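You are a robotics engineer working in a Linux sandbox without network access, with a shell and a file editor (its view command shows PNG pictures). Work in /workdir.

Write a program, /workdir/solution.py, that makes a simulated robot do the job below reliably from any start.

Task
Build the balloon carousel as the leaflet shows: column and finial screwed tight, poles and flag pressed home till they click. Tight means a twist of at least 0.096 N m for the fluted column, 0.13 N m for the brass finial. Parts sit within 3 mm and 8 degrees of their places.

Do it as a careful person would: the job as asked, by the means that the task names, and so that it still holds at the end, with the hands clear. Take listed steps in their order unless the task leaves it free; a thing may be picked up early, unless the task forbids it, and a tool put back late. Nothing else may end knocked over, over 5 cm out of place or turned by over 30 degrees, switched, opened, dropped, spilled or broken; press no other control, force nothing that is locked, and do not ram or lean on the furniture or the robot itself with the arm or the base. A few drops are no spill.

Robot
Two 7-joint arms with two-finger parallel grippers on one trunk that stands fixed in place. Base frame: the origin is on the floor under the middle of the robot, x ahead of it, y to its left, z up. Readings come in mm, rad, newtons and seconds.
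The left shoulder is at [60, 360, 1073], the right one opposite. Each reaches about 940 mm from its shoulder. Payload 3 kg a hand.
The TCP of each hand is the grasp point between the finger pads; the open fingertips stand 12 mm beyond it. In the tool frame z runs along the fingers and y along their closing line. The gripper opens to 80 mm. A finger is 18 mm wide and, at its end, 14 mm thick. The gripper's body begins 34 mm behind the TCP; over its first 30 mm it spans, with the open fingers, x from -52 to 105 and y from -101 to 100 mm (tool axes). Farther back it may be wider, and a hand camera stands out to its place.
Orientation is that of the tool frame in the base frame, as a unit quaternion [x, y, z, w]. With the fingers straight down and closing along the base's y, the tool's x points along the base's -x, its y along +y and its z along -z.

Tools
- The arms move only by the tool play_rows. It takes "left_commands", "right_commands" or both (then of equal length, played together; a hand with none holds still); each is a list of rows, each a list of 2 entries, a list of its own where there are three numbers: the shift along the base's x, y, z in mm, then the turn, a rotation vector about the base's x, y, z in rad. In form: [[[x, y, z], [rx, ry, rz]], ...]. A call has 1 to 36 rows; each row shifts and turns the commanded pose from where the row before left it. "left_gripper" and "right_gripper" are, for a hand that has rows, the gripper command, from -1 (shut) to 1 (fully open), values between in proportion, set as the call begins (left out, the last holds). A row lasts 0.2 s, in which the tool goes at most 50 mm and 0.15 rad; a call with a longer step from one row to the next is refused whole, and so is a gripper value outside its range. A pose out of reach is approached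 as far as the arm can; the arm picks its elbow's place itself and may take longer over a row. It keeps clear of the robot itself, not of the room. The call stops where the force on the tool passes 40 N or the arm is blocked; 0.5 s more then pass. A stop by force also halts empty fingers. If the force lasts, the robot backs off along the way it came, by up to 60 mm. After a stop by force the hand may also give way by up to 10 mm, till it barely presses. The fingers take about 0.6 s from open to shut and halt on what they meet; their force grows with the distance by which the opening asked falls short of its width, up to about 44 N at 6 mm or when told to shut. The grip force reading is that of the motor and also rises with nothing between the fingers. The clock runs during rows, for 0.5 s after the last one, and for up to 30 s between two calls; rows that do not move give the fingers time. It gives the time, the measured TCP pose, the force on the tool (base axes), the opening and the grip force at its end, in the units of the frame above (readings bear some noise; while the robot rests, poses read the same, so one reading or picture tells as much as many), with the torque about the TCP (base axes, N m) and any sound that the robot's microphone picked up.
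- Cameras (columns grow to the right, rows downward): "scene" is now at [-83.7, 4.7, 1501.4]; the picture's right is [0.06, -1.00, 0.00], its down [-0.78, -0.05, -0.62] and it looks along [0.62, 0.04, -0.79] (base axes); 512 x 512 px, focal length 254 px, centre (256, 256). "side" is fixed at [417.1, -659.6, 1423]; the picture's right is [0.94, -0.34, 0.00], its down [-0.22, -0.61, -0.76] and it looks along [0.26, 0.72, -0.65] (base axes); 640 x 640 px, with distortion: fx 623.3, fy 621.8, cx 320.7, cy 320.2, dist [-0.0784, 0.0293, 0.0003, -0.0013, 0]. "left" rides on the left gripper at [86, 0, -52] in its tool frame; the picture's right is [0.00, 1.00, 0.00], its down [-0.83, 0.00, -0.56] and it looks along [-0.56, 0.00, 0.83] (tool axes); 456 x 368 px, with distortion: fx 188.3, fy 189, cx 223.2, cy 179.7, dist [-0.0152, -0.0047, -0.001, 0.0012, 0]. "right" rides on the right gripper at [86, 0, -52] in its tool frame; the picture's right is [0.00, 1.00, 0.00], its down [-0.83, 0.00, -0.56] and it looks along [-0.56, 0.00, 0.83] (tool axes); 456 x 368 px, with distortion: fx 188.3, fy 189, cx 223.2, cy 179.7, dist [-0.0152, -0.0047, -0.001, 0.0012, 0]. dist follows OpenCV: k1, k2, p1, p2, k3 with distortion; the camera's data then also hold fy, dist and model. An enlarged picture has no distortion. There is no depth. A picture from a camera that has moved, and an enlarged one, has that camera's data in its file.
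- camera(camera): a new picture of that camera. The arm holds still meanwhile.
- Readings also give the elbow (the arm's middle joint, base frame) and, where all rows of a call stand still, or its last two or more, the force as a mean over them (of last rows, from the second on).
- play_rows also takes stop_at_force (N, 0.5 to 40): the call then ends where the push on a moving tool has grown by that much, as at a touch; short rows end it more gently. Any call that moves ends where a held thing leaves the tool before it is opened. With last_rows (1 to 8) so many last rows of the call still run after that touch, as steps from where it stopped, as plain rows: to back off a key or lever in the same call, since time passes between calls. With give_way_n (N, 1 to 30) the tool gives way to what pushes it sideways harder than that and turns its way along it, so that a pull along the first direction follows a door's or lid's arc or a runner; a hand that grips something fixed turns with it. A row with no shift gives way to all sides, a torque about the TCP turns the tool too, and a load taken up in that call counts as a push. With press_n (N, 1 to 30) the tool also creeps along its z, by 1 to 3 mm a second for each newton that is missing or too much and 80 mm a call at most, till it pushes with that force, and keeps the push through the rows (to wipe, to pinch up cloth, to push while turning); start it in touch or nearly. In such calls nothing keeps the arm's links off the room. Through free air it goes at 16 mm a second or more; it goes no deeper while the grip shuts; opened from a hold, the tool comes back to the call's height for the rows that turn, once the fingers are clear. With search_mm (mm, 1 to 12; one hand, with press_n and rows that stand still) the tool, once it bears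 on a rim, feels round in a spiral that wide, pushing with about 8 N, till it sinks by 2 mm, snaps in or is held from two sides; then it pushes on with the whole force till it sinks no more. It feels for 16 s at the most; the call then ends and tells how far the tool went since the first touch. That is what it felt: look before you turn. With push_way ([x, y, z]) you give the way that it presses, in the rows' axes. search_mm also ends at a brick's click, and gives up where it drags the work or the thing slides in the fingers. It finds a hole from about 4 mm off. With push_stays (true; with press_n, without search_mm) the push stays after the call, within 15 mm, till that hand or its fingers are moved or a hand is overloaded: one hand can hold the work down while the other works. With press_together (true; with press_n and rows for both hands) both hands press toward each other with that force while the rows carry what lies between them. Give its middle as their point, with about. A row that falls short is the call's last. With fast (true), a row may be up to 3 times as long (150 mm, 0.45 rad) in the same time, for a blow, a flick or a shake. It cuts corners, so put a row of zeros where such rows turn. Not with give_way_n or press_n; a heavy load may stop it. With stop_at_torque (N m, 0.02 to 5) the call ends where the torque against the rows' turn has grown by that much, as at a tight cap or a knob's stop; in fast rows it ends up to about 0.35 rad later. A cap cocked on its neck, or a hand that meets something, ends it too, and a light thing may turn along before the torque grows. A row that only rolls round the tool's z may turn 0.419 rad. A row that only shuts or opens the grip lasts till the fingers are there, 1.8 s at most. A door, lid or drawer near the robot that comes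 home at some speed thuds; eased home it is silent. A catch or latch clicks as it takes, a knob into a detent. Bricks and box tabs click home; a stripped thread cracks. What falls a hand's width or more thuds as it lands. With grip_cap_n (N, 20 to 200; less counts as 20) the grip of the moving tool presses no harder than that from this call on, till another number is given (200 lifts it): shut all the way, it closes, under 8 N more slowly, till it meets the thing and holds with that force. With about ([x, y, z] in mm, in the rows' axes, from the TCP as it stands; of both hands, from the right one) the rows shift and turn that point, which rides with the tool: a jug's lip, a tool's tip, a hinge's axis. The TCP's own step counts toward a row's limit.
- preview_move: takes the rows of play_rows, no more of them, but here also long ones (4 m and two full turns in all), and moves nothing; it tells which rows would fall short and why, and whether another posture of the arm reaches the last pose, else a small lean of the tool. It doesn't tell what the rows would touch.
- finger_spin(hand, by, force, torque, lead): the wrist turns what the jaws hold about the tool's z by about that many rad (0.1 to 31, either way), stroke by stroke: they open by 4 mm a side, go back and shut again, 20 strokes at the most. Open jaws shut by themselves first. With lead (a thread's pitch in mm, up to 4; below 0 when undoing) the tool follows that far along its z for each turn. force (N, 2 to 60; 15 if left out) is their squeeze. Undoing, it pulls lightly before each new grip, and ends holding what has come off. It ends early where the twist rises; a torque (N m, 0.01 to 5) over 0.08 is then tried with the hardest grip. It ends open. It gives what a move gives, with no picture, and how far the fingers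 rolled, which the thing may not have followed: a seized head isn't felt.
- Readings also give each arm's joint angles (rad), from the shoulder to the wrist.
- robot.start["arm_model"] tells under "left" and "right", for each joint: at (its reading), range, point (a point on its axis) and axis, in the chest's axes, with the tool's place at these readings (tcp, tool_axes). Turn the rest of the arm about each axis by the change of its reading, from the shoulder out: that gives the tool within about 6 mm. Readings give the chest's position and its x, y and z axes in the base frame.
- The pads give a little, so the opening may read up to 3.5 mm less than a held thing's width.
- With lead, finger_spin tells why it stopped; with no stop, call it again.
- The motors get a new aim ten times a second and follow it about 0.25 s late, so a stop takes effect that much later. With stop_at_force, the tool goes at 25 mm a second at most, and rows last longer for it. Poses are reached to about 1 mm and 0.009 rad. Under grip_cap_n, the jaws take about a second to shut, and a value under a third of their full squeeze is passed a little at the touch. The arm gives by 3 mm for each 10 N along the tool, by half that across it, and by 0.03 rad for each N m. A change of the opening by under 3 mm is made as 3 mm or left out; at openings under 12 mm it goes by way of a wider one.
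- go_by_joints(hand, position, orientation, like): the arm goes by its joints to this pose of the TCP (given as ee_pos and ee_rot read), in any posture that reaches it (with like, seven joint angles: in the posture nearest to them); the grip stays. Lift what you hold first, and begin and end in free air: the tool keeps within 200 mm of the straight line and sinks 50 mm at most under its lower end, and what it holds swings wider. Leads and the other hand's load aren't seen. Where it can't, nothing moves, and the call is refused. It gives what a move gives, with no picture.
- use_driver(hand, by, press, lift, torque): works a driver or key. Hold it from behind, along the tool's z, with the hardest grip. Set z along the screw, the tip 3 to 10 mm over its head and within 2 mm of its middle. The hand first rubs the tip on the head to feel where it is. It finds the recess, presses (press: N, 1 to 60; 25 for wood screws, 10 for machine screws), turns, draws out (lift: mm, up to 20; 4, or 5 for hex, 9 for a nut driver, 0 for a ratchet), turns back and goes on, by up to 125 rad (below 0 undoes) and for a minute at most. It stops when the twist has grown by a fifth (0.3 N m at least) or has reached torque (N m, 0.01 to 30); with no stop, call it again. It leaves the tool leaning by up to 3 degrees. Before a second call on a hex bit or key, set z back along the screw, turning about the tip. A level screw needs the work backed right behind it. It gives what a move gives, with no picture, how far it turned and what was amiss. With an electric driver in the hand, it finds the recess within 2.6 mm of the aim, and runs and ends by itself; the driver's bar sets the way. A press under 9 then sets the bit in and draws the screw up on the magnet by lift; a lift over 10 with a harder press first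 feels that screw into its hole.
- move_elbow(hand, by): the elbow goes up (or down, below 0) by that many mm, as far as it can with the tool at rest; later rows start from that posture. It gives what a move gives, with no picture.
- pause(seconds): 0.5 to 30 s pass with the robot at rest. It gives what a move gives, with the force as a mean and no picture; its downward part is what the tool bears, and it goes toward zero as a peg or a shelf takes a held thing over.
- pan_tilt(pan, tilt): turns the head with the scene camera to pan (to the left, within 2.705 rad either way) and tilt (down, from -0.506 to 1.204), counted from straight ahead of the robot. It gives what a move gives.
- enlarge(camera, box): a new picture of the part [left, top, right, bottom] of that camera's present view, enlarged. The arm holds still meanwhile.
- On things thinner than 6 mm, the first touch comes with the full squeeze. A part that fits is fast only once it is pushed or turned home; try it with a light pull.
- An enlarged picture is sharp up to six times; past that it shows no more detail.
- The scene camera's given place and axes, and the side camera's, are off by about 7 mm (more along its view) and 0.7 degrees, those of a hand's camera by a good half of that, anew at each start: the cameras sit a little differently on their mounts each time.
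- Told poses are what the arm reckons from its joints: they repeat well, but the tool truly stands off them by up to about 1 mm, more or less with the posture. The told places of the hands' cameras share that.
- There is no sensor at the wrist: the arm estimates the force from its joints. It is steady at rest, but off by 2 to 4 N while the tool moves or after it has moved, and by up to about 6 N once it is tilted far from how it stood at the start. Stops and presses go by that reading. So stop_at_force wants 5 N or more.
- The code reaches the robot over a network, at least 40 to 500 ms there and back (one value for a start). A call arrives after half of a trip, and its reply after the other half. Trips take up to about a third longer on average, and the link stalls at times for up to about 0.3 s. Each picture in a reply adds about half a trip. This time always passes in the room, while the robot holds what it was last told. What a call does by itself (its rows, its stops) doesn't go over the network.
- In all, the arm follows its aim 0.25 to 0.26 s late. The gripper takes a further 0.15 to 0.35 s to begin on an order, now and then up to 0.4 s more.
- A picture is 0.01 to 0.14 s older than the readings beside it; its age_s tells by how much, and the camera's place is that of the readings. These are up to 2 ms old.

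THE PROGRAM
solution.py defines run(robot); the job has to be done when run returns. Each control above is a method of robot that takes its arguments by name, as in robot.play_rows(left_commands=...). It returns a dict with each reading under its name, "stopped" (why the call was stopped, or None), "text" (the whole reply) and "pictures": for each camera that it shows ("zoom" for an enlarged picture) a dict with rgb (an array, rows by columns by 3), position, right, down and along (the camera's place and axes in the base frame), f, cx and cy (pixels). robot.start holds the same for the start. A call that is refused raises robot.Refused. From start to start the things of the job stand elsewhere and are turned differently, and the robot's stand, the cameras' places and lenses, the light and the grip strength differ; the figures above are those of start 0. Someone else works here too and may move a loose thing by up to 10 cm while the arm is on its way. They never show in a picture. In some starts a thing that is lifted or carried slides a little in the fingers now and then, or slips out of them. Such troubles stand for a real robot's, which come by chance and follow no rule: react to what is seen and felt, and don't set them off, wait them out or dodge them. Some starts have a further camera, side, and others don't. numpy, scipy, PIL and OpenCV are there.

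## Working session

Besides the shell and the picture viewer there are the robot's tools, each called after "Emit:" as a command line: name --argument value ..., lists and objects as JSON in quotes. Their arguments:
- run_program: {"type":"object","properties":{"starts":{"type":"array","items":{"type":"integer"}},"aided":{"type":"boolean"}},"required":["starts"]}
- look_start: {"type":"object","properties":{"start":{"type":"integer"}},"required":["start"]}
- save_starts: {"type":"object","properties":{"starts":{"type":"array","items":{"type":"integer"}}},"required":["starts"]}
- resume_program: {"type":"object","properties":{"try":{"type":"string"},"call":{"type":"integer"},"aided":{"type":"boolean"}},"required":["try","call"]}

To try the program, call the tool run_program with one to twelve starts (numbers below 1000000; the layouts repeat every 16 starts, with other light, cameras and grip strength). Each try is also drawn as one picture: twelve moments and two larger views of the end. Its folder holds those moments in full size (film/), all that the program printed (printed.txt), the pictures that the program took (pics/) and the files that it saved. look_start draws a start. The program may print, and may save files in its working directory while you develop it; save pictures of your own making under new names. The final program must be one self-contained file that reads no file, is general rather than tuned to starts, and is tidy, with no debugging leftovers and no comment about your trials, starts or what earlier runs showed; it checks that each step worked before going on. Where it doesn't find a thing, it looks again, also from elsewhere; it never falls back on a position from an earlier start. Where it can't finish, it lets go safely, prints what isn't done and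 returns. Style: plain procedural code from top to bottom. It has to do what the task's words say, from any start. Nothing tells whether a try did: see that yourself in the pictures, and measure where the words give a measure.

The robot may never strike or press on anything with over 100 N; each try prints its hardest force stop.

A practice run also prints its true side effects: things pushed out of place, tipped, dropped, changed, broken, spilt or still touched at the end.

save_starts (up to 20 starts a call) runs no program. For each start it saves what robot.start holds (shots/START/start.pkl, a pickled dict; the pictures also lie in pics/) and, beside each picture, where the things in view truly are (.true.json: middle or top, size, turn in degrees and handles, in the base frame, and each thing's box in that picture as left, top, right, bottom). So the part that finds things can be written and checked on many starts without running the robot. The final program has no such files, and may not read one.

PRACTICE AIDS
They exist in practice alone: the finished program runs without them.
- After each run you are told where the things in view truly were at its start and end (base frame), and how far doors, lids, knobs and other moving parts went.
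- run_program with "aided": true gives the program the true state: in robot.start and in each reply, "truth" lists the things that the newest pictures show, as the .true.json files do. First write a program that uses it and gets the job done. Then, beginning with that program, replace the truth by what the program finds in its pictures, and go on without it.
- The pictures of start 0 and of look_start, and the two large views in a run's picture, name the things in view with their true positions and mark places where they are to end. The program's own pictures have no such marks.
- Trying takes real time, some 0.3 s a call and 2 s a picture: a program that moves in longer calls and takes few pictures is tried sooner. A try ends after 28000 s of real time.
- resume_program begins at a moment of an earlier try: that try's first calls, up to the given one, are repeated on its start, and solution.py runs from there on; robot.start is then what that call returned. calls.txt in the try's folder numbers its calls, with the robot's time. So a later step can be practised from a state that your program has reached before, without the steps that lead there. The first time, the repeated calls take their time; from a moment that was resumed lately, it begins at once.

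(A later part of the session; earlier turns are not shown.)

```bash
cd /workdir && cat src/e_arms.py src/f_look.py
```

```text
# ---------------------------------------------------------------- the arms

ELBOW_IN = np.array([-0.2, 0.2, 1, 0, 0, 0, 0])  # a change of the joints that swings an arm away from the wall


def other(hand):
    return HANDS[1 - HANDS.index(hand)]


def read_arms(start):
    chest = (np.array(start["chest position"]), np.array(start["chest axes"]).T)
    for hand in HANDS:
        model = {key: np.array(value, float) for key, value in start["arm_model"][hand].items()}
        arms[hand] = dict(at=model["at"], range=model["range"], point=place_points(chest, model["point"]),
                          axis=unit(model["axis"] @ chest[1].T),
                          tool=compose(chest, (model["tcp"], turn(turn_vector(model["tool_axes"].T)))))


def arm_chain(hand, joints):
    """For many sets of joint angles: the tool's poses, and a point on each joint's axis and that axis."""
    arm = arms[hand]
    link, points, axes = (np.zeros((len(joints), 3)), np.tile(LEVEL, (len(joints), 1, 1))), [], []
    for point, axis, angle in zip(arm["point"], arm["axis"], (joints - arm["at"]).T):
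        points.append(link[0] + link[1] @ point)
        axes.append(link[1] @ axis)
        turned = link[1] @ turn(np.outer(angle, axis))
        link = (points[-1] - turned @ point, turned)
    return compose(link, arm["tool"]), np.stack(points, 1), np.stack(axes, 1)


def solve_joints(hand, poses, joints):
    """Joint angles that reach the poses, sought from the given ones with the elbow's swivel kept; and which do."""
    low, high = arms[hand]["range"].T + [[0.08], [-0.08]]
    low[3] = 0.6
    joints, active = joints.copy(), np.arange(len(joints))
    for _ in range(25):
        tool, points, axes = arm_chain(hand, joints[active])
        miss = np.concatenate([(poses[0][active] - tool[0]) / 300,
                               turn_vector(poses[1][active] @ tool[1].transpose(0, 2, 1))], 1)
        slopes = np.concatenate([np.cross(axes, tool[0][:, None] - points) / 300, axes], 2)
        slopes[:, 2] = 0
        step = (slopes @ np.linalg.solve(slopes.transpose(0, 2, 1) @ slopes + 1e-3 * np.eye(6), miss[..., None]))[..., 0]
        joints[active] += step / np.maximum(1, np.abs(step[:, :6]).max(1, keepdims=True) / 0.4)
        joints[:, :6] = np.clip(joints[:, :6], low[:6], high[:6])
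        active = active[np.abs(miss).max(1) > 1e-3]
        if not len(active):
            break
    middle = (low[6] + high[6]) / 2
    joints[:, 6] = wrap(joints[:, 6] - middle) + middle
    reached = (joints[:, 6] > low[6]) & (joints[:, 6] < high[6])
    reached[active] = False
    return joints, reached


def arm_balls(tool, points, axes):
    """An arm from its shoulder to its flange as balls, for many postures."""
    shoulder, upper, elbow, wrist = (points[:, joint] for joint in (0, 2, 3, 5))
    hinge, side, fingers = axes[:, 3], axes[:, 5], tool[1][:, :, 2]
    back = axes[:, 4] * np.sign((axes[:, 4] * (elbow - wrist)).sum(1, keepdims=True))
    balls = [(shoulder + 0.7 * (upper - shoulder), 65), (elbow + 52 * hinge, 65), (elbow - 52 * hinge, 65),
             (wrist + 330 * back, 62), (wrist + 260 * back, 60), (wrist + 180 * back + 45 * side, 50),
             (wrist + 95 * back + 75 * side, 48), (wrist + 80 * side, 56), (wrist - 5 * side, 54),
             (tool[0] - 245 * fingers, 50), (tool[0] - 200 * fingers, 50), (tool[0] - 140 * fingers, 52)]
    return np.stack([np.column_stack([centre, np.full(len(centre), radius)]) for centre, radius in balls], 1)


def obstacles(hand, near, reach, skip):
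    """The loose and the fitted parts, the leaflets and the other arm as balls, as far as they are near some places."""
    balls = [state["sheet"]] + [balls_at(kind_of(name), pose) for name, pose in things.items() if name not in skip]
    if other(hand) not in skip:
        chain = arm_chain(other(hand), joints_of(other(hand))[None])
        gripper = place_points(chain[0], np.array([[0, -65, -65], [0, 0, -65], [0, 65, -65], [85, 0, -65], [0, 0, -15]]))
        balls += [arm_balls(*chain)[0] + [0, 0, 0, 15], np.column_stack([gripper[0], np.full(5, 68)])]
    balls = np.concatenate(balls)
    return balls[cKDTree(near.reshape(-1, 3)).query(balls[:, :3])[0] < reach + balls[:, 3]]


def ball_gap(balls, others):
    """For each set of balls, the least gap to other balls and to the wall."""
    gap = state["wall"] - (balls[..., 1] + balls[..., 3]).max(1)
    for ball in balls.transpose(1, 0, 2) if len(others) else ():
        gap = np.minimum(gap, (cdist(ball[:, :3], others[:, :3]) - others[:, 3]).min(1) - ball[:, 3])
    return gap


def hand_gap(hand, tool, opening, skip=()):
    """For many poses of the tool, the least gap between the hand and anything else."""
    boxes = hand_boxes(opening)
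    corners = place_points(tool, np.concatenate([grid(*zip(low, high)) for low, high in boxes]))
    over = corners[..., 2] - state["table"] - on_map(state["heights"], corners)
    gap = np.minimum(2 * over.min(1), state["wall"] - corners[..., 1].max(1))
    balls = obstacles(hand, tool[0], 185, skip).astype(np.float32)
    if len(balls):
        local = ((balls[:, :3] - tool[0][:, None]) @ tool[1]).astype(np.float32)
        for low, high in boxes.astype(np.float32):
            outside = local - np.clip(local, low, high)
            gap = np.minimum(gap, (np.sqrt(np.einsum("nmi,nmi->nm", outside, outside)) - balls[:, 3]).min(1))
    return gap


def arm_gap(hand, joints, skip=()):
    """For many postures, the least gap between the arm and anything else, less a margin."""
    balls = arm_balls(*arm_chain(hand, joints))
    over = (balls[..., 2] - balls[..., 3]).min(1) - state["table"] - 30
    return np.minimum(ball_gap(balls, obstacles(hand, balls[..., :3], 110, skip)), over) - 6


def load_gap(hand, tool):
    """For many poses of the tool, the least gap between the part that it holds and anything else."""
    balls = balls_at(kind_of(load["name"]), compose(tool, load["pose"]))
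    over = balls[..., 2] - balls[..., 3] - state["table"] - on_map(state["heights"], balls[..., :3])
    return np.minimum(ball_gap(balls, obstacles(hand, balls[..., :3], 50, [])), over.min(1))


def rank_postures(hand, tool, opening, skip=(), least=2.0):
    """For many poses of the tool, the best posture of the arm and its cost, which is infinite where there is none."""
    gap = hand_gap(hand, tool, opening, skip)
    shoulder = arms[hand]["point"][0]
    free = np.flatnonzero((gap > least) & (np.linalg.norm(tool[0] - shoulder, axis=1) < 1000))
    best, costs = np.zeros((len(gap), 7)), np.full(len(gap), np.inf)
    for swivel in (0.0, -0.5, 0.5, -1.0) if len(free) else ():
        seeds = np.tile([0, 0.5, swivel, 1.7, 0, 1.0, 0], (len(free), 1))
        bearing = np.arctan2(*(tool[0][free] - shoulder)[:, 1::-1].T)
        seeds[:, 0] = bearing * arms[hand]["axis"][0, 2] - 0.7 * swivel
        joints, reached = solve_joints(hand, (tool[0][free], tool[1][free]), seeds)
        room = np.minimum(arm_gap(hand, joints, skip), 40)
        slack = np.abs(joints[..., None] - arms[hand]["range"]).min((1, 2))
        cost = (0.3 * abs(swivel) + 5 / np.maximum(room, 0.1) + 5 / np.minimum(gap[free], 25)
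                + 3 * np.maximum(0.5 - slack, 0) + 3 * np.maximum(0.9 - joints[:, 3], 0)
                + 5 * np.maximum(0.4 - joints[:, 5], 0) + 0.3 * np.maximum(np.abs(joints[:, 4]) - 1, 0)
                + np.abs(joints - joints_of(hand)) @ [0, 0, 0.2, 0, 0, 0, 0.04])
        better = reached & (room > 0) & (cost < costs[free])
        best[free[better]], costs[free[better]] = joints[better], cost[better]
    return best, costs


def rank_descents(hand, tool, hover, opening, skip):
    """For many poses of the tool, the posture from which to come straight down on each, and its cost."""
    joints, costs = rank_postures(hand, tool, opening, skip)
    good = np.flatnonzero(np.isfinite(costs))
    if len(good):
        low, hover = (tool[0][good], tool[1][good]), np.broadcast_to(hover, costs.shape)[good, None]
        above, clear = solve_joints(hand, raised(low, hover), joints[good])
        clear &= (arm_gap(hand, above, skip) > 0) & (np.abs(above - joints[good]).max(1) < 0.8)
        for share in np.arange(1, 7) / 6:
            clear &= hand_gap(hand, raised(low, share * hover), opening, skip) > 2
        joints[good], costs[good[~clear]] = above, np.inf
    return joints, costs


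def cheapest(costs, count):
    return [choice for choice in np.argsort(costs)[:count] if np.isfinite(costs[choice])]


def between(start, end):
    """Postures on the straight way between two, at short steps."""
    return np.linspace(start, end, 2 + int(np.abs((end - start) * [1, 1, 1, 1, 0.5, 0.5, 0.3]).max() / 0.012))


def route(hand, goal):
    """Postures that lead up, across and down again to a goal without touching anything; None if there are none."""
    def gaps(joints):
        tool = arm_chain(hand, joints)[0]
        gap = hand_gap(hand, tool, opening_of(hand))
        return np.minimum(gap, load_gap(hand, tool)) if holds(hand) else gap

    def clear(path, margin):
        return all(arm_gap(hand, part).min() > min(margin / 2 + 2, arm_room) and gaps(part).min() > margin
                   for part in (path[::5], path))

    arm_room = arm_gap(hand, np.array([joints_of(hand), goal])).min() - 1
    lifts = np.array([0, 20, 45, 75, 110, 150, 200, 260])
    ladders = []
    for end in (joints_of(hand), goal):
        ends = np.tile(end, (len(lifts), 1))
        place, axes = arm_chain(hand, ends)[0]
        inward = unit((arms[hand]["point"][0] - place) * [1, 1, 0]) * np.maximum(lifts - 110, 0)[:, None] * 0.5
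        rungs = solve_joints(hand, (place + np.outer(lifts, UP) + inward, axes), ends)[0]
        rungs[:, 6] = end[6] + wrap(rungs[:, 6] - end[6])
        gap = gaps(rungs)
        usable = np.logical_and.accumulate((gap > min(gap[0] - 3, 5)) & (arm_gap(hand, rungs) > min(arm_room, 3)))
        ladders.append([(lift, rung) for lift, rung, good in zip(lifts, rungs, usable) if good])
    ways = sorted(((up + down + 500 * bend, start, end, bend) for up, start in ladders[0] for down, end in ladders[1]
                   for bend in (0, 0.3, 0.6, 1.0)), key=lambda way: way[0])
    for margin in (18, 8, 3):
        for _, start, end, bend in ways:
            way = [start, (start + end) / 2 + bend * ELBOW_IN, end] if bend else [start, end]
            path = np.concatenate([between(*leg) for leg in zip(way, way[1:])])[::2]
            place = arm_chain(hand, path)[0][0]
            high = np.linalg.norm((place[0] - place[-1])[:2]) < 70 or place[:, 2].min() > state["table"] + 185
            if (high or holds(hand) or margin < 8) and clear(path, margin):
                return [joints_of(hand), *way, goal]
    return None


# ---------------------------------------------------------------- moving

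STILL = [[0.0, 0.0, 0.0], [0.0, 0.0, 0.0]]


def note(reply):
    state["reading"] = reply
    state["clicks"] += bool(re.search(r"heard:.*(snap|click)", reply.get("text", "")))
    return reply


def tool_pose(hand):
    reading = state["reading"]
    return np.array(reading[f"{hand}_ee_pos"]), Rotation.from_quat(reading[f"{hand}_ee_rot"]).as_matrix()


def joints_of(hand):
    return np.array(state["reading"][f"{hand}_joint angles"])


def opening_of(hand):
    return state["reading"][f"{hand}_opening"]


def holds(hand):
    return load.get("hand") == hand


def play(robot, hand, rows, **options):
    return note(robot.play_rows(**{f"{hand}_commands": np.asarray(rows, float).tolist()}, **options))


def grip(robot, hand, opening, **options):
    """Drive the jaws to an opening, and tell the one that they come to."""
    play(robot, hand, [STILL], **{f"{hand}_gripper": float(np.clip(opening / 40 - 1, -1, 1))}, **options)
    return opening_of(hand)


def shift(robot, hand, way, swing=(0, 0, 0), step=20, **options):
    """Shift and turn the tool along a straight line."""
    count = int(np.clip(np.ceil(max(np.linalg.norm(way) / step, np.linalg.norm(swing) / 0.12)), 1, 36))
    return play(robot, hand, [[np.divide(way, count), np.divide(swing, count)]] * count, **options)


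def move(robot, hand, pose, **options):
    place, axes = tool_pose(hand)
    return shift(robot, hand, pose[0] - place, turn_vector(pose[1] @ axes.T), **options)


def go_by_joints(robot, hand, joints):
    place, axes = arm_chain(hand, joints[None])[0]
    return note(robot.go_by_joints(hand=hand, position=place[0].tolist(), like=joints.tolist(),
                                   orientation=Rotation.from_matrix(axes[0]).as_quat().tolist()))


def sweep(robot, hand, start, end):
    """Follow the straight way between two postures gently, by rows."""
    place, axes = arm_chain(hand, between(start, end))[0]
    steps = np.maximum(np.linalg.norm(np.diff(place, axis=0), axis=1) / 30,
                       np.linalg.norm(turn_vector(axes[1:] @ axes[:-1].transpose(0, 2, 1)), axis=1) / 0.1)
    gone = np.r_[0, np.cumsum(steps)]
    picks = np.minimum(np.searchsorted(gone, np.linspace(0, gone[-1], 2 + int(gone[-1]))[1:]), len(gone) - 1)
    now = tool_pose(hand)
    place, axes = np.concatenate([[now[0]], place[picks]]), np.concatenate([[now[1]], axes[picks]])
    return play(robot, hand, np.stack([np.diff(place, axis=0), turn_vector(axes[1:] @ axes[:-1].transpose(0, 2, 1))], 1))


def travel(robot, hand, goal):
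    """Take an arm to a posture; tells whether there was a way."""
    way = route(hand, goal) or []
    for leg, (start, end) in enumerate(zip(way, way[1:])):
        gentle = holds(hand) or leg in (0, len(way) - 2)
        size = np.abs(end - start) * ([1.2, 1.2, 1.2, 1.2, 1.2, 1.2, 0.8] if gentle else [1, 1, 1, 1, 0.6, 0.6, 0.3])
        stops = np.linspace(start, end, 2 + int(size.max()))
        for first, last in zip(stops, stops[1:]) if size.max() > 0.002 else ():
            reply = sweep(robot, hand, first, last) if gentle else go_by_joints(robot, hand, last)
            if not reply["stopped"] and np.abs(joints_of(hand) - last).max() > 0.15:
                reply = go_by_joints(robot, hand, last)
            if reply["stopped"]:
                raise Setback(reply["stopped"])
    return bool(way)


def reach_one(robot, hand, tool, extra=0.0):
    """Bring a hand to the handiest of many poses; tells whether it can reach one."""
    joints, costs = rank_postures(hand, tool, opening_of(hand), least=8)
    return any(travel(robot, hand, joints[choice]) for choice in cheapest(costs + extra, 8))


def park(robot, hand):
    """Take an arm back from the table, out of the other one's way."""
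    places = grid([400, 460, 520, 580], [160, 210, 260, 320, 380], [1160])
    extra = (places[:, 0] - 1.5 * places[:, 1]) / 150
    places[:, 1] *= np.sign(arms[hand]["point"][0, 1])
    extra += 9 * (places[:, 1] > state["wall"] - 215)
    if tool_pose(hand)[0][2] < 1150:
        reach_one(robot, hand, (places, np.tile(FINGERS_DOWN, (len(places), 1, 1))), extra)


def take_turn(robot, hand):
    """Give a hand the room to itself, and reckon heights as its arm does."""
    park(robot, other(hand))
    state["table"] = state["levels"].get(hand, state["table"])


# ---------------------------------------------------------------- looking

# the hand, its place, and how far to the left (in pixels) its pictures are aimed
VIEWPOINTS = (("right", (580, -300, 1080), 0), ("right", (620, -110, 1080), -20),
              ("left", (600, 170, 1080), 55), ("left", (620, 20, 1080), 25))
ZOOM_HEIGHT = 373 / 456


def enlarge(robot, hand, centre, half):
    """An enlarged view from a hand's camera, of a box given by its middle and half its width."""
    frame = np.array(state["lens"][hand]["rgb"].shape[1::-1])
    half = np.minimum(np.array([half, half * ZOOM_HEIGHT]), frame / 2)
    centre = np.clip(centre, half, frame - half)
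    reply = robot.enlarge(camera=hand, box=[int(edge) for edge in (*(centre - half), *(centre + half))])
    return make_view(hand, reply["pictures"]["zoom"], opening_of(hand))


def snap(robot, hand, points, margin):
    """An enlarged view that shows some points with a margin round them."""
    lens = state["lens"][hand]
    wide = dict(hand=hand, told=compose(tool_pose(hand), (CAMERA_AT, CAMERA_AXES)), f=lens["f"],
                centre=np.array([lens["cx"], lens["cy"]]))
    pixels, depth = project(wide, points)
    margin = margin * lens["f"] / depth[:, None]
    low, high = (pixels - margin).min(0), (pixels + margin).max(0)
    return enlarge(robot, hand, (low + high) / 2, max(34, *((high - low) / [2.2, 2.2 * ZOOM_HEIGHT])))


def snap_part(robot, hand, name, pose, margin):
    balls = balls_at(kind_of(name), pose)
    return snap(robot, hand, balls[:, :3], balls[:, 3:] + margin)


def aim_camera(robot, hand, point, distance, bearing, lean):
    """Point a hand's camera at a place, from about the given tool heading and lean of the view."""
    off = grid(np.arange(-3, 4) * 0.25, [-0.4, -0.2, 0, 0.2, 0.4], [0, 35, 80])
    axes = about(2, bearing + off[:, 0]) @ about(1, CAMERA_LEAN - lean - off[:, 1]) @ FINGERS_DOWN
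    eye = point - (axes @ CAMERA_AXES[:, 2]) * (distance + off[:, 2:])
    return reach_one(robot, hand, (eye - axes @ CAMERA_AT, axes), np.abs(off) @ [2, 2, 0.015])


def survey(robot, attempt):
    """Pictures of the whole table from four places, which differ from one attempt to the next."""
    views = []
    for hand, place, aside in VIEWPOINTS:
        if not holds(hand):
            take_turn(robot, hand)
            grip(robot, hand, 80)
            steps = (np.arange(3) + attempt) % 3
            places = place + np.outer(steps, [20, -35 * np.sign(place[1]), 0])
            if reach_one(robot, hand, (places, np.tile(FINGERS_DOWN, (3, 1, 1))), np.arange(3)):
                middle = state["lens"][hand]["cx"] + aside
                views += [enlarge(robot, hand, (middle + column, row), 70) for row in (110, 205) for column in (-66, 66)]
    return views


def scan(robot, place, bearing):
    """Pictures of the table round a place, from close by."""
    hand = "left" if place[1] > 0 else "right"
    take_turn(robot, hand)
    if not aim_camera(robot, hand, place, 320, bearing, 0.4):
        return []
    middle = np.array([state["lens"][hand]["cx"], state["lens"][hand]["cy"]])
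    return [enlarge(robot, hand, middle + tile, 62) for tile in grid([-58, 58], [-52, 40])]


def circle_base(robot):
    """Pictures of the base from several sides, by both hands."""
    views = []
    for hand, side in (("left", 1), ("right", -1)):
        take_turn(robot, hand)
        for bearing, lean in ((0.9, 0.6), (-0.3, 0.85), (-1.4, 0.5), (-2.6, 0.45), (-3.3, 0.1)):
            if aim_camera(robot, hand, things["base"][0] + 40 * UP, 240, side * bearing, lean):
                views.append(snap_part(robot, hand, "base", things["base"], 16))
    return views


def set_base(pose):
    """Note the base's pose; the parts on it go along."""
    things["base"] = pose
    things.update({name: compose(pose, seat) for name, seat in seats.items()})


def find_base(views):
    """Find the base anew; of its four like headings it is given the one nearest to the last."""
    last = things.get("base")
    if last:
        pose, sure = settle_pose(views, "base", last)
        if sure > 0.45:
            return set_base(pose)
    for name in seats:
        things.pop(name)
    heights = np.arange(640, 860, 15) if not state["table"] else [state["table"] + BASE_TOP]
    pose, sure = search(views, "base", grid(np.arange(500, 950, 8), np.arange(-400, 450, 8), heights))
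    if last:
        pose = (pose[0], about(2, wrap(heading(pose[1]) - heading(last[1]), np.pi / 2)) @ last[1]) if sure > 0.25 else last
    if pose:
        set_base(pose)
    if sure <= 0.25:
        raise Setback("the base is not to be seen")


def settle_in(robot, attempt):
    """Learn the room and the hands' cameras, and find the base. Returns pictures of the whole table."""
    views = survey(robot, attempt)
    state["white"] = {hand: balance_white([view for view in views if view["hand"] == hand]) for hand in HANDS}
    things.clear()
    find_base(views)
    state["table"] = things["base"][0][2]
    map_room(views)
    state["heights"] = np.full(state["heights"].shape, 160.0)
    around = circle_base(robot)
    bases = {hand: calibrate(around + views, hand) for hand in HANDS}
    state["levels"] = {hand: base[0][2] for hand, base in bases.items()}
    set_base(((bases["left"][0] + bases["right"][0]) / 2, bases["left"][1]))
    state["table"] = things["base"][0][2]
    map_room(views)
    return views


def take_stock(robot, attempt):
    """Find the base and the loose parts afresh; those that don't show are sought from closer by."""
    if state["levels"]:
        views = survey(robot, attempt)
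        find_base(views)
    else:
        views = settle_in(robot, attempt)
    if load:
        return
    loose = [name for name in SEARCH_ORDER if name not in seats]
    for name in loose:
        things.pop(name, None)
    places = grid([620, 820], np.linspace(-380, state["wall"] - 120, 4), [state["table"]])
    places = places[np.argsort(np.linalg.norm(places - state.get("lost_at", places[-1]), axis=1))]
    for count, place in enumerate([None, *places]):
        if place is not None:
            views += scan(robot, place, (attempt + count) % 3 - 1.0)
        map_table(views)
        for name in loose:
            if name not in things:
                pose, sure = search(views, name, spots_for(name))
                if sure > 0.38:
                    things[name] = pose
        if all(name in things for name in loose):
            break
    map_table(views)


def begin(robot):
    """Forget all, and take the room to be tight until it has been seen."""
    for record in (state, things, seats, load):
        record.clear()
    state["clicks"] = 0
    note(robot.start)
    read_arms(robot.start)
    blank = np.zeros((len(MAP_X), len(MAP_Y)))
    balls = arm_balls(*arm_chain("left", joints_of("left")[None]))[0]
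    state.update(offset={hand: np.zeros(6) for hand in HANDS}, lens=robot.start["pictures"], table=0.0, levels={},
                 boards=blank, around_boards=blank, heights=blank, back=np.full(len(MAP_Y), MAP_X[-1]),
                 sheet=np.zeros((0, 4)), wall=(balls[:, 1] + balls[:, 3]).max() + 10, dice=np.random.default_rng(0),
                 doubt=0.0)
```

```bash
cd /workdir && cat src/g_take.py src/h_build.py
```

```text
# ---------------------------------------------------------------- planning how to take a part

# the height at which the jaws take a part, its width there, and the height that the fingertips have to stay over
GRIPS = dict(base=(48, 8, 43.5), column=(115, 5.4, 104), pole=(110, 5.8, 31), balloon=(35, 30.4, 2),
             canopy=(32, 23.8, 27.5), finial=(8, 24.8, 2), flag=(12, 13.9, 2))
FALLEN_GRIPS = dict(column=(75, 23.6), pole=(50, 5.8))
SQUEEZE = dict(balloon=25)
PITCHES = np.arange(-4, 5) * 0.2
YAWS = np.arange(24) * np.pi / 12


def grasps(name, skews):
    """Poses of the tool from which a part can be taken with level jaws, and what goes with them."""
    kind, (place, axes) = kind_of(name), things[name]
    height, width, floor = GRIPS[kind]
    if tilt(axes) < 0.2:
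        floor += place[2]
        yaws = heading(axes) + np.array([0, np.pi]) if kind == "flag" else YAWS
    else:
        height, width = FALLEN_GRIPS.get(kind, (height, width))
        floor = lowest(kind, things[name]) - min(drop_of(name, things[name]), 0) + 1.6
        yaws = np.arctan2(axes[1, 2], axes[0, 2]) + grid([0, np.pi], skews).sum(1)
    yaw, pitch = grid(yaws, [0] if kind == "flag" and tilt(axes) < 0.2 else PITCHES).T
    points = np.tile(place + axes[:, 2] * height, (len(yaw), 1))
    points[:, 2] = np.maximum(points[:, 2], floor + 12 * np.cos(pitch) + 9 * np.abs(np.sin(pitch)))
    top = balls_at(kind, things[name]) @ [0, 0, 1, 1]
    return dict(tool=(points, about(2, yaw) @ about(1, pitch) @ FINGERS_DOWN), height=height, width=width,
                opening=width + 13, hover=max(38, top.max() - points[:, 2].min() + 33))


def slant_of(held):
    """The angle between a held part's axis and the fingers; zero if it hangs straight from them."""
    return np.arctan2(held[1][..., 0, 2], -held[1][..., 2, 2])


def rank_goals(hand, held, opening, goals, skip):
    """For a part held in some way, the posture from which to lower it to each of its goals, and its cost."""
    tool = compose(goals["poses"], invert(held))
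    joints, costs = rank_descents(hand, tool, goals["hover"], opening, skip)
    return joints, costs + goals["costs"]


def plan_grasp(name, goals, skews):
    """The hand, the grasp and the posture that best suit both taking a part and bringing it to one of its goals."""
    ways = grasps(name, skews)
    held = compose(invert(ways["tool"]), things[name])
    slants = slant_of(held).round(1)
    best = dict(cost=np.inf)
    for hand in HANDS:
        joints, costs = rank_descents(hand, ways["tool"], ways["hover"], ways["opening"], [other(hand)])
        costs += state["doubt"] * state["dice"].random(len(costs)) + 6 * np.abs(held[1][:, 1, 2])
        if goals["upright"]:
            costs += np.where(np.abs(slants) < 1.65, 2 * np.abs(slants) + (slants != 0), np.inf)
        tried = []
        for choice in cheapest(costs, 99):
            if costs[choice] < best["cost"] and (slants[choice] not in tried or not goals["upright"]) and len(tried) < 8:
                tried.append(slants[choice])
                one = (held[0][choice], held[1][choice])
                cost = costs[choice] + rank_goals(hand, one, ways["opening"], goals, [other(hand), name])[1].min()
                if cost < best["cost"]:
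                    best = dict(cost=cost, hand=hand, choice=choice, joints=joints[choice], opening=ways["opening"])
    return best if np.isfinite(best["cost"]) else None


# ---------------------------------------------------------------- taking a part

def steer(robot, hand, tool, point=np.zeros(3)):
    """Move the tool to a pose, and true up the place of a point that rides with it."""
    aim = tool[0] + tool[1] @ point
    reply = move(robot, hand, tool, step=10)
    for _ in range(3):
        miss = aim - place_points(tool_pose(hand), point[None])[0]
        if reply["stopped"] or np.linalg.norm(miss * [1, 1, 0.4]) < 0.35:
            break
        reply = shift(robot, hand, miss)
    if reply["stopped"]:
        raise Setback(reply["stopped"])


def lower(robot, hand, depth, force=7):
    """Go straight down till the tool is pushed back with some force; tells how much of the depth is left."""
    goal = tool_pose(hand)[0] - depth * UP
    for limit in (force, force + 2):
        shift(robot, hand, (goal - tool_pose(hand)[0]) * UP, step=3.5, stop_at_force=limit)
        left = tool_pose(hand)[0][2] - goal[2]
        if left < 1.2 or state["reading"][f"{hand}_force"][2] > 0.6 * force:
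            break
    return left


def lift(robot, hand, height):
    reply = shift(robot, hand, height * UP, step=10)
    if reply["stopped"]:
        raise Setback(reply["stopped"])


def locate(views, name):
    """See whether a loose part is where it is thought to be; tells how far it is from there."""
    kind, before = kind_of(name), things[name]
    mark_sight(views, name)
    pose, sure = settle_pose(views, name, before)
    if sure * min(1.0, float(colour_score(views, name, pose))) < 0.36:
        pose, sure = search(views, name, before[0] + before[1] @ key_of(kind) + grid(*[np.arange(-30, 31, 3)] * 3))
    if sure < 0.36:
        state["lost_at"] = before[0]
        raise Setback(f"the {name} is not where it was")
    things[name] = pose
    set_base(things["base"])
    ends = on_axis(0, length_of(kind), 2)
    return np.linalg.norm(place_points(pose, ends) - place_points(before, ends), axis=1).max()


def look_closely(robot, name):
    """Measure a loose part from two sides."""
    middle = things[name][0] + things[name][1][:, 2] * length_of(kind_of(name)) / 2
    hand, views = "left" if middle[1] > 0 else "right", []
    take_turn(robot, hand)
    for bearing, lean in ((-0.8, 0.55), (0.6, 0.35)):
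        if aim_camera(robot, hand, middle, 200, bearing * np.sign(middle[1]), lean):
            views.append(snap_part(robot, hand, name, things[name], 25))
    if views:
        locate(views, name)


def pick_up(robot, name, goals, skews=(0,)):
    """Take a part, in a way that suits its goals, without lifting it yet; tells whether there is such a way."""
    for _ in range(4):
        plan = plan_grasp(name, goals, skews)
        if not plan:
            return False
        hand, standing = plan["hand"], tilt(things[name][1]) < 0.2
        take_turn(robot, hand)
        grip(robot, hand, plan["opening"])
        if not travel(robot, hand, plan["joints"]):
            state["doubt"] += 1
        elif (locate([snap_part(robot, hand, name, things[name], 14)], name) < 6
              and standing == (tilt(things[name][1]) < 0.2)):
            break
    else:
        raise Setback(f"the hand does not get over the {name}")
    ways = grasps(name, skews)
    tool = tuple(part[plan["choice"]] for part in ways["tool"])
    steer(robot, hand, raised(tool, ways["hover"]))
    if lower(robot, hand, tool_pose(hand)[0][2] - tool[0][2]) > 3:
        raise Setback(f"the fingers met something over the {name}")
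    if state["reading"]["stopped"]:
        lift(robot, hand, 1.5)
    width = grip(robot, hand, 0, grip_cap_n=SQUEEZE.get(kind_of(name), 200))
    if not max(1.2, ways["width"] - 6) < width < ways["width"] + 5:
        raise Setback(f"the fingers missed the {name}")
    place, axes = compose(invert(tool_pose(hand)), things[name])
    grasped = place + axes[:, 2] * ways["height"]
    if abs(slant_of((place, axes))) < 0.1:  # the pads' grooves set it straight
        axes = about(2, heading(axes)) @ np.diag([1.0, -1.0, -1.0])
        grasped[0] = 0
    load.update(name=name, hand=hand, pose=(grasped * [1, 0, 1] - axes[:, 2] * ways["height"], axes), width=width,
                height=ways["height"], opening=ways["opening"], hover=ways["hover"], origin=things[name])
    if name != "base":
        del things[name]
    return True


def load_pose():
    return compose(tool_pose(load["hand"]), load["pose"])


def check_load():
    """Make sure that the part is still between the jaws."""
    if load and opening_of(load["hand"]) < max(0.9, load["width"] - 4.5):
        state["lost_at"], name = load_pose()[0], load["name"]
        load.clear()
        raise Setback(f"the {name} slipped out of the fingers")


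def look_at_load(robot):
    """Measure how the part sits in the fingers; tells how sure that is."""
    check_load()
    hand, name, kind = load["hand"], load["name"], kind_of(load["name"])
    view = snap_part(robot, hand, name, load_pose(), 9)
    pose, frame = compose(view["tool"], load["pose"]), view["tool"][1]
    if abs(slant_of(load["pose"])) < 0.03:
        ways, spread = frame.T[1:] * [[0.15], [1]], [0.25, 0.5, 4, 0.006, 0.002, 0.05]
    else:
        ways, spread = (frame @ CAMERA_AXES).T[:2] * [[0.3], [0.6]], [2, 0.5, 2, 0.03, 0.1, 0.03]
    if kind in ("balloon", "finial", "flag"):
        spread[3:5] = np.maximum(spread[3:5], 0.03)
    pose = slide([view], kind, pose, [name], ways, 10)[0]
    pose, sure = fit([view], kind, pose, [name], spread, frame, load["height"], (3, 2.5, 2, 1.5, 1, 0.6, 0.4))
    if sure > 0.3:
        load["pose"] = compose(invert(view["tool"]), pose)
    return sure


def carry(robot, goals):
    """Bring the held part over the handiest of its goals; tells which that is, or None if none can be reached."""
    joints, costs = rank_goals(load["hand"], load["pose"], load["opening"], goals, [])
    return next((choice for choice in cheapest(costs, 6) if travel(robot, load["hand"], joints[choice])), None)


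def release(robot):
    """Open the jaws and draw the hand up and away."""
    hand, opening, hover = load["hand"], load["opening"], load["hover"]
    load.clear()
    grip(robot, hand, opening)
    lift(robot, hand, hover)


def free_spots(around, reach, room, skip):
    """Places on the bare table round a point, and what it costs that they have less room than wished."""
    spots = np.r_[around[:2], state["table"]] + grid(*[np.arange(-reach, reach + 1, 10)] * 2, [0])
    taken = (state["heights"] > 0) | (MAP_X[:, None] < state["front"]) | (MAP_X[:, None] > state["back"] - 40)
    edge = on_map(ndimage.distance_transform_edt(~taken & (MAP_Y < state["wall"] - 60)) * CELL, spots)
    balls = np.concatenate([balls_at(kind_of(name), pose) for name, pose in things.items() if name not in skip])
    gap = (cdist(spots[:, :2], balls[:, :2]) - balls[:, 3]).min(1)
    return spots, np.minimum(edge, gap), np.maximum(room - gap, 0) / 15


def spare_goals(name, pose):
    """Free places near the robot where a part can be laid as it lies, with its top toward the nearer shoulder."""
    spots, gap, costs = free_spots(np.array([640.0, pose[0][1]]), 120, 130, [name])
    costs += np.where(gap > 25 + length_of(kind_of(name)) / 2, np.linalg.norm(spots - [630, pose[0][1], 0], axis=1) / 80, np.inf)
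    picks = []
    for choice in cheapest(costs, 400):
        if len(picks) < 3 and all(np.linalg.norm(spots[choice] - spots[pick]) > 45 for pick in picks):
            picks.append(choice)
    spot, swing = grid(picks, YAWS[::2]).T
    spot, axes = spot.astype(int), about(2, swing) @ pose[1]
    places = spots[spot] - axes[:, :, 2] * [1, 1, 0] * length_of(kind_of(name)) / 2
    places[:, 2] += pose[0][2] - lowest(kind_of(name), pose) + 1
    return dict(poses=(places, axes), hover=35, costs=costs[spot] + 4 * axes[:, 0, 2], upright=False)


def lay_down(robot, goals):
    """Put the held part on the table."""
    if carry(robot, goals) is None:
        raise Setback(f"there is no way to lay the {load['name']} down")
    lower(robot, load["hand"], lowest(kind_of(load["name"]), load_pose()) - state["table"] + 1, 6)
    things[load["name"]] = load_pose()
    release(robot)


# ---------------------------------------------------------------- putting the parts on

# a part's seat over the base's foot; and over that seat, the height at which it meets its place and one that it
# only gets under when it has gone in
FITS = dict(column=(42, 12, 8), pole=(31, 11, 7), balloon=(60, 93, 85), canopy=(134, 47, 3), finial=(172, 9, 7.3),
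            flag=(193, 8, 6))
QUARTERS = dict(red=0, yellow=1, green=2, blue=3)  # counter-clockwise, seen from above
PENNANT_QUARTERS = 1.5


def bring_base_near(robot):
    """Slide the base by its stud to where both hands reach it and have room, unless it stands there."""
    place, axes = things["base"]
    spots, gap, costs = free_spots(place, 200, 115, ["base"])
    shoulders = np.array([arms[hand]["point"][0, :2] for hand in HANDS])
    way = np.linalg.norm((spots - place)[:, :2], axis=1)
    costs += np.maximum(cdist(spots[:, :2], shoulders).max(1) - 745, 0) / 10 + way / 100 + 1.5 * (way > 5)
    side = round(len(spots) ** 0.5)
    steps = (side // 2 + np.multiply.outer(np.linspace(0, 1, 20), (spots - place)[:, :2] / 10)).transpose(2, 0, 1)
    narrowest = ndimage.map_coordinates(gap.reshape(side, side), steps, order=1, mode="nearest").min(0)
    costs[(way > 5) & ((narrowest < min(76, gap[way.argmin()] - 2)) | (gap < 76))] = np.inf
    best = costs.argmin()
    goals = dict(poses=(spots[best][None], axes[None]), hover=38, costs=0, upright=True)
    if way[best] > 5 and pick_up(robot, "base", goals):
        hand, way = load["hand"], (spots[best] - things["base"][0]) * [1, 1, 0]
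        shift(robot, hand, 2.5 * UP)
        shift(robot, hand, way, step=6, stop_at_force=22)
        shift(robot, hand, -2.5 * UP)
        set_base((np.r_[load_pose()[0][:2], state["table"]], things["base"][1]))
        release(robot)
        look_at_base(robot, hand)


def quarter_of(name):
    """Which of the base's four sockets a fitted pole or balloon is at."""
    return round(np.arctan2(seats[name][0][1], seats[name][0][0]) / (np.pi / 2)) % 4


def pennant_heading():
    return heading(things["base"][1]) + (quarter_of("balloon red") + PENNANT_QUARTERS) * np.pi / 2


def seat_goals(name):
    """The poses at which a part may be let go on the carousel."""
    kind = kind_of(name)
    seat, entry, _ = FITS[kind]
    places = [np.zeros(3)]
    if kind == "pole":
        places = np.delete(SOCKETS, [quarter_of(pole) for pole in POLES if pole in seats], 0)
    elif kind == "balloon":
        places = SOCKETS
        if "balloon red" in seats:
            places = [SOCKETS[(quarter_of("balloon red") + QUARTERS[name.split()[1]]) % 4]]
    heights = {"balloon": [28, 42, 58, 75], "flag": [2]}.get(kind, [0])
    which, yaw, height = grid(range(len(places)), YAWS[::6] if kind == "canopy" else YAWS, heights).T
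    places = np.array(places)[which.astype(int)] + seat * UP
    poses = compose(things["base"], (places + np.outer(height, UP), about(2, yaw)))
    costs = height / 25
    if kind == "flag":
        costs += 0.3 * np.abs(wrap(heading(poses[1]) - pennant_heading()))
    return dict(poses=poses, hover=entry + (40 if kind == "flag" else 16) - height, costs=costs, upright=True,
                seats=places, heights=height)


def look_at_base(robot, hand, swing=0.0):
    """Measure the base, or the canopy on it, from where a hand is; it may have been turned clockwise by some angle."""
    name = "canopy" if "canopy" in seats else "base"
    seat = seats.get(name, (np.zeros(3), LEVEL))
    place, axes = compose((np.r_[things["base"][0][:2], state["table"]], things["base"][1]), seat)
    view = snap(robot, hand, place + key_of(name) + ring(60, 0, 8), 14)
    tries = [slide([view], name, (place, about(2, -angle) @ axes), [name], LEVEL[:2], 5)
             for angle in np.arange(0, swing + 0.01, 0.04)]
    pose = max(tries, key=lambda option: option[1])[0]
    pose, sure = fit([view], name, pose, [name], [3, 3, 0.5, 0.002, 0.002, 0.1])
    if sure < 0.33:
        raise Setback("the base is not where it was")
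    place, axes = compose(pose, invert(seat))
    set_base((place, about(2, heading(axes))))


def look_at_tip(robot, hand, name):
    """Measure the top end of a fitted part."""
    kind = kind_of(name)
    tip = UP * length_of(kind)
    view = snap(robot, hand, place_points(things[name], np.array([tip, tip - 20 * UP])), 14)
    pose = slide([view], kind, things[name], [name], LEVEL[:2], 2.5)[0]
    pose, sure = fit([view], kind, pose, [name], [1.5, 1.5, 0.4, 0.003, 0.003, 0.01], reaches=(1.5, 1, 0.6, 0.4))
    return place_points(pose if sure > 0.3 else things[name], tip[None])[0]


def look_at_seat(robot, seat):
    """Measure where the held part has to go."""
    hand, name = load["hand"], load["name"]
    things[name] = load_pose()
    try:
        look_at_base(robot, hand)
        place = place_points(things["base"], seat[None])[0]
        post = {"finial": "column", "flag": "finial"}.get(name)
        if kind_of(name) == "balloon":
            post = min(POLES, key=lambda pole: np.linalg.norm(seats[pole][0] - seat))
        if post:
            place[:2] = look_at_tip(robot, hand, post)[:2]
        return place
    finally:
        del things[name]


def inspect(robot, hand, name, allowed, swing=0.0):
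    """See that a part is on the carousel, at most so far over its seat; tells how far that is."""
    kind = kind_of(name)
    look_at_base(robot, hand, swing)
    view = snap_part(robot, hand, name, things[name], 12)
    pose = slide([view], kind, things[name], [name], np.array([UP, 0.2 * view["tool"][1][:, 1]]), 7)[0]
    pose, sure = fit([view], kind, pose, [name], [0.4, 0.4, 4, 0.02, 0.02, 0.3 if kind == "flag" else 0.01], pivot=0)
    height = pose[0][2] - things["base"][0][2] - FITS[kind][0]
    if sure < 0.3 or height > allowed:
        state["lost_at"] = things.pop(name)[0]
        del seats[name]
        raise Setback(f"the {name} is not in its place")
    seats[name] = (np.r_[seats[name][0][:2], FITS[kind][0] + max(height, 0)],
                   things["base"][1].T @ about(2, heading(pose[1])))
    set_base(things["base"])
    return height


def press(robot, hand, force):
    play(robot, hand, [STILL] * 12, press_n=force, push_way=[0, 0, -1])


def hold_over(robot, place, height):
    """Hold the part upright at a height over a place, with the canopy's eyelets over the poles."""
    axes = load_pose()[1]
    axes = turn(np.cross(axes[:, 2], UP)) @ axes
    if load["name"] == "canopy":
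        axes = about(2, wrap(heading(things["base"][1]) - heading(axes), np.pi / 2)) @ axes
    steer(robot, load["hand"], compose((place + height * UP, axes), invert(load["pose"])), load["pose"][0])


def put_on(robot, name):
    """Bring the held part to the carousel and lower it into its place."""
    hand, (_, entry, inside) = load["hand"], FITS[kind_of(name)]
    take_turn(robot, hand)
    goals = seat_goals(name)
    choice = carry(robot, goals)
    if choice is None:
        raise Setback(f"there is no way to bring the {name} to its place")
    seat, stop, state["clicks"] = goals["seats"][choice], goals["heights"][choice], 0
    for attempt in range(4):
        for _ in range(3):
            look_at_load(robot)
            place, pose = look_at_seat(robot, seat), load_pose()
            if np.linalg.norm((pose[0] - place)[:2]) < 2.5 and tilt(pose[1]) < 0.04:
                break
            hold_over(robot, place, stop + goals["hover"][choice])
        hold_over(robot, place, entry + 4)
        lower(robot, hand, load_pose()[0][2] - place[2] - stop + 1.5 * (stop < 10), 6)
        check_load()
        if load_pose()[0][2] - place[2] > inside and attempt:
            play(robot, hand, [STILL] * 4, press_n=9, search_mm=3, push_way=[0, 0, -1])
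            lower(robot, hand, max(load_pose()[0][2] - place[2] - stop, 0.5), 6)
        if load_pose()[0][2] - place[2] < inside:
            if kind_of(name) == "pole":
                press(robot, hand, 20)
            height = 0 if kind_of(name) == "balloon" else np.clip(load_pose()[0][2] - place[2], 0, inside)
            seats[name] = (seat + height * UP, things["base"][1].T @ about(2, heading(load_pose()[1])))
            set_base(things["base"])
            load["hover"] = max(25, length_of(kind_of(name)) - load["height"] + 26, entry - stop + 5)
            return release(robot)
        lift(robot, hand, place[2] + stop + goals["hover"][choice] - load_pose()[0][2])
    raise Setback(f"the {name} does not go in")


def shift_aside(robot, name):
    """Lay a loose part where it is handier; tells whether there is a way to."""
    goals = spare_goals(name, things[name])
    if not pick_up(robot, name, goals, (0, -0.4, 0.4, -0.8, 0.8)):
        return False
    lift(robot, load["hand"], load["hover"])
    lay_down(robot, goals)
    return True


def clear_the_way(robot):
    """Bring out the parts that the hands would not get at behind the finished carousel."""
    place, axes = things["base"]
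    coming = {f"{kind} to come {number}": (place + axes @ socket + FITS[kind][0] * UP, axes)
              for number, socket in enumerate(SOCKETS) for kind in ("pole", "balloon")}
    coming.update({f"{kind} to come": (place + FITS[kind][0] * UP, axes) for kind in ("column", "canopy")})
    for name in (*BALLOONS, "finial", "flag"):
        if name in things and np.linalg.norm(things[name][0] - place) < 260:
            things.update(coming)
            ways = grasps(name, (0,))
            costs = [rank_descents(hand, ways["tool"], ways["hover"], ways["opening"], [other(hand)])[1] for hand in HANDS]
            for stand_in in coming:
                del things[stand_in]
            if np.isfinite(costs).sum() < 2:
                shift_aside(robot, name)


def fetch(robot, name):
    """Take a part so that it can go on the carousel; one that lies badly for that is first laid better."""
    if name not in things:
        raise Setback(f"the {name} is not to be seen")
    for attempt in range(4):
        if attempt or tilt(things[name][1]) > 0.2:
            look_closely(robot, name)
        if pick_up(robot, name, seat_goals(name)):
            return lift(robot, load["hand"], load["hover"])
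        shift_aside(robot, name)
    raise Setback(f"there is no way to take the {name}")
```

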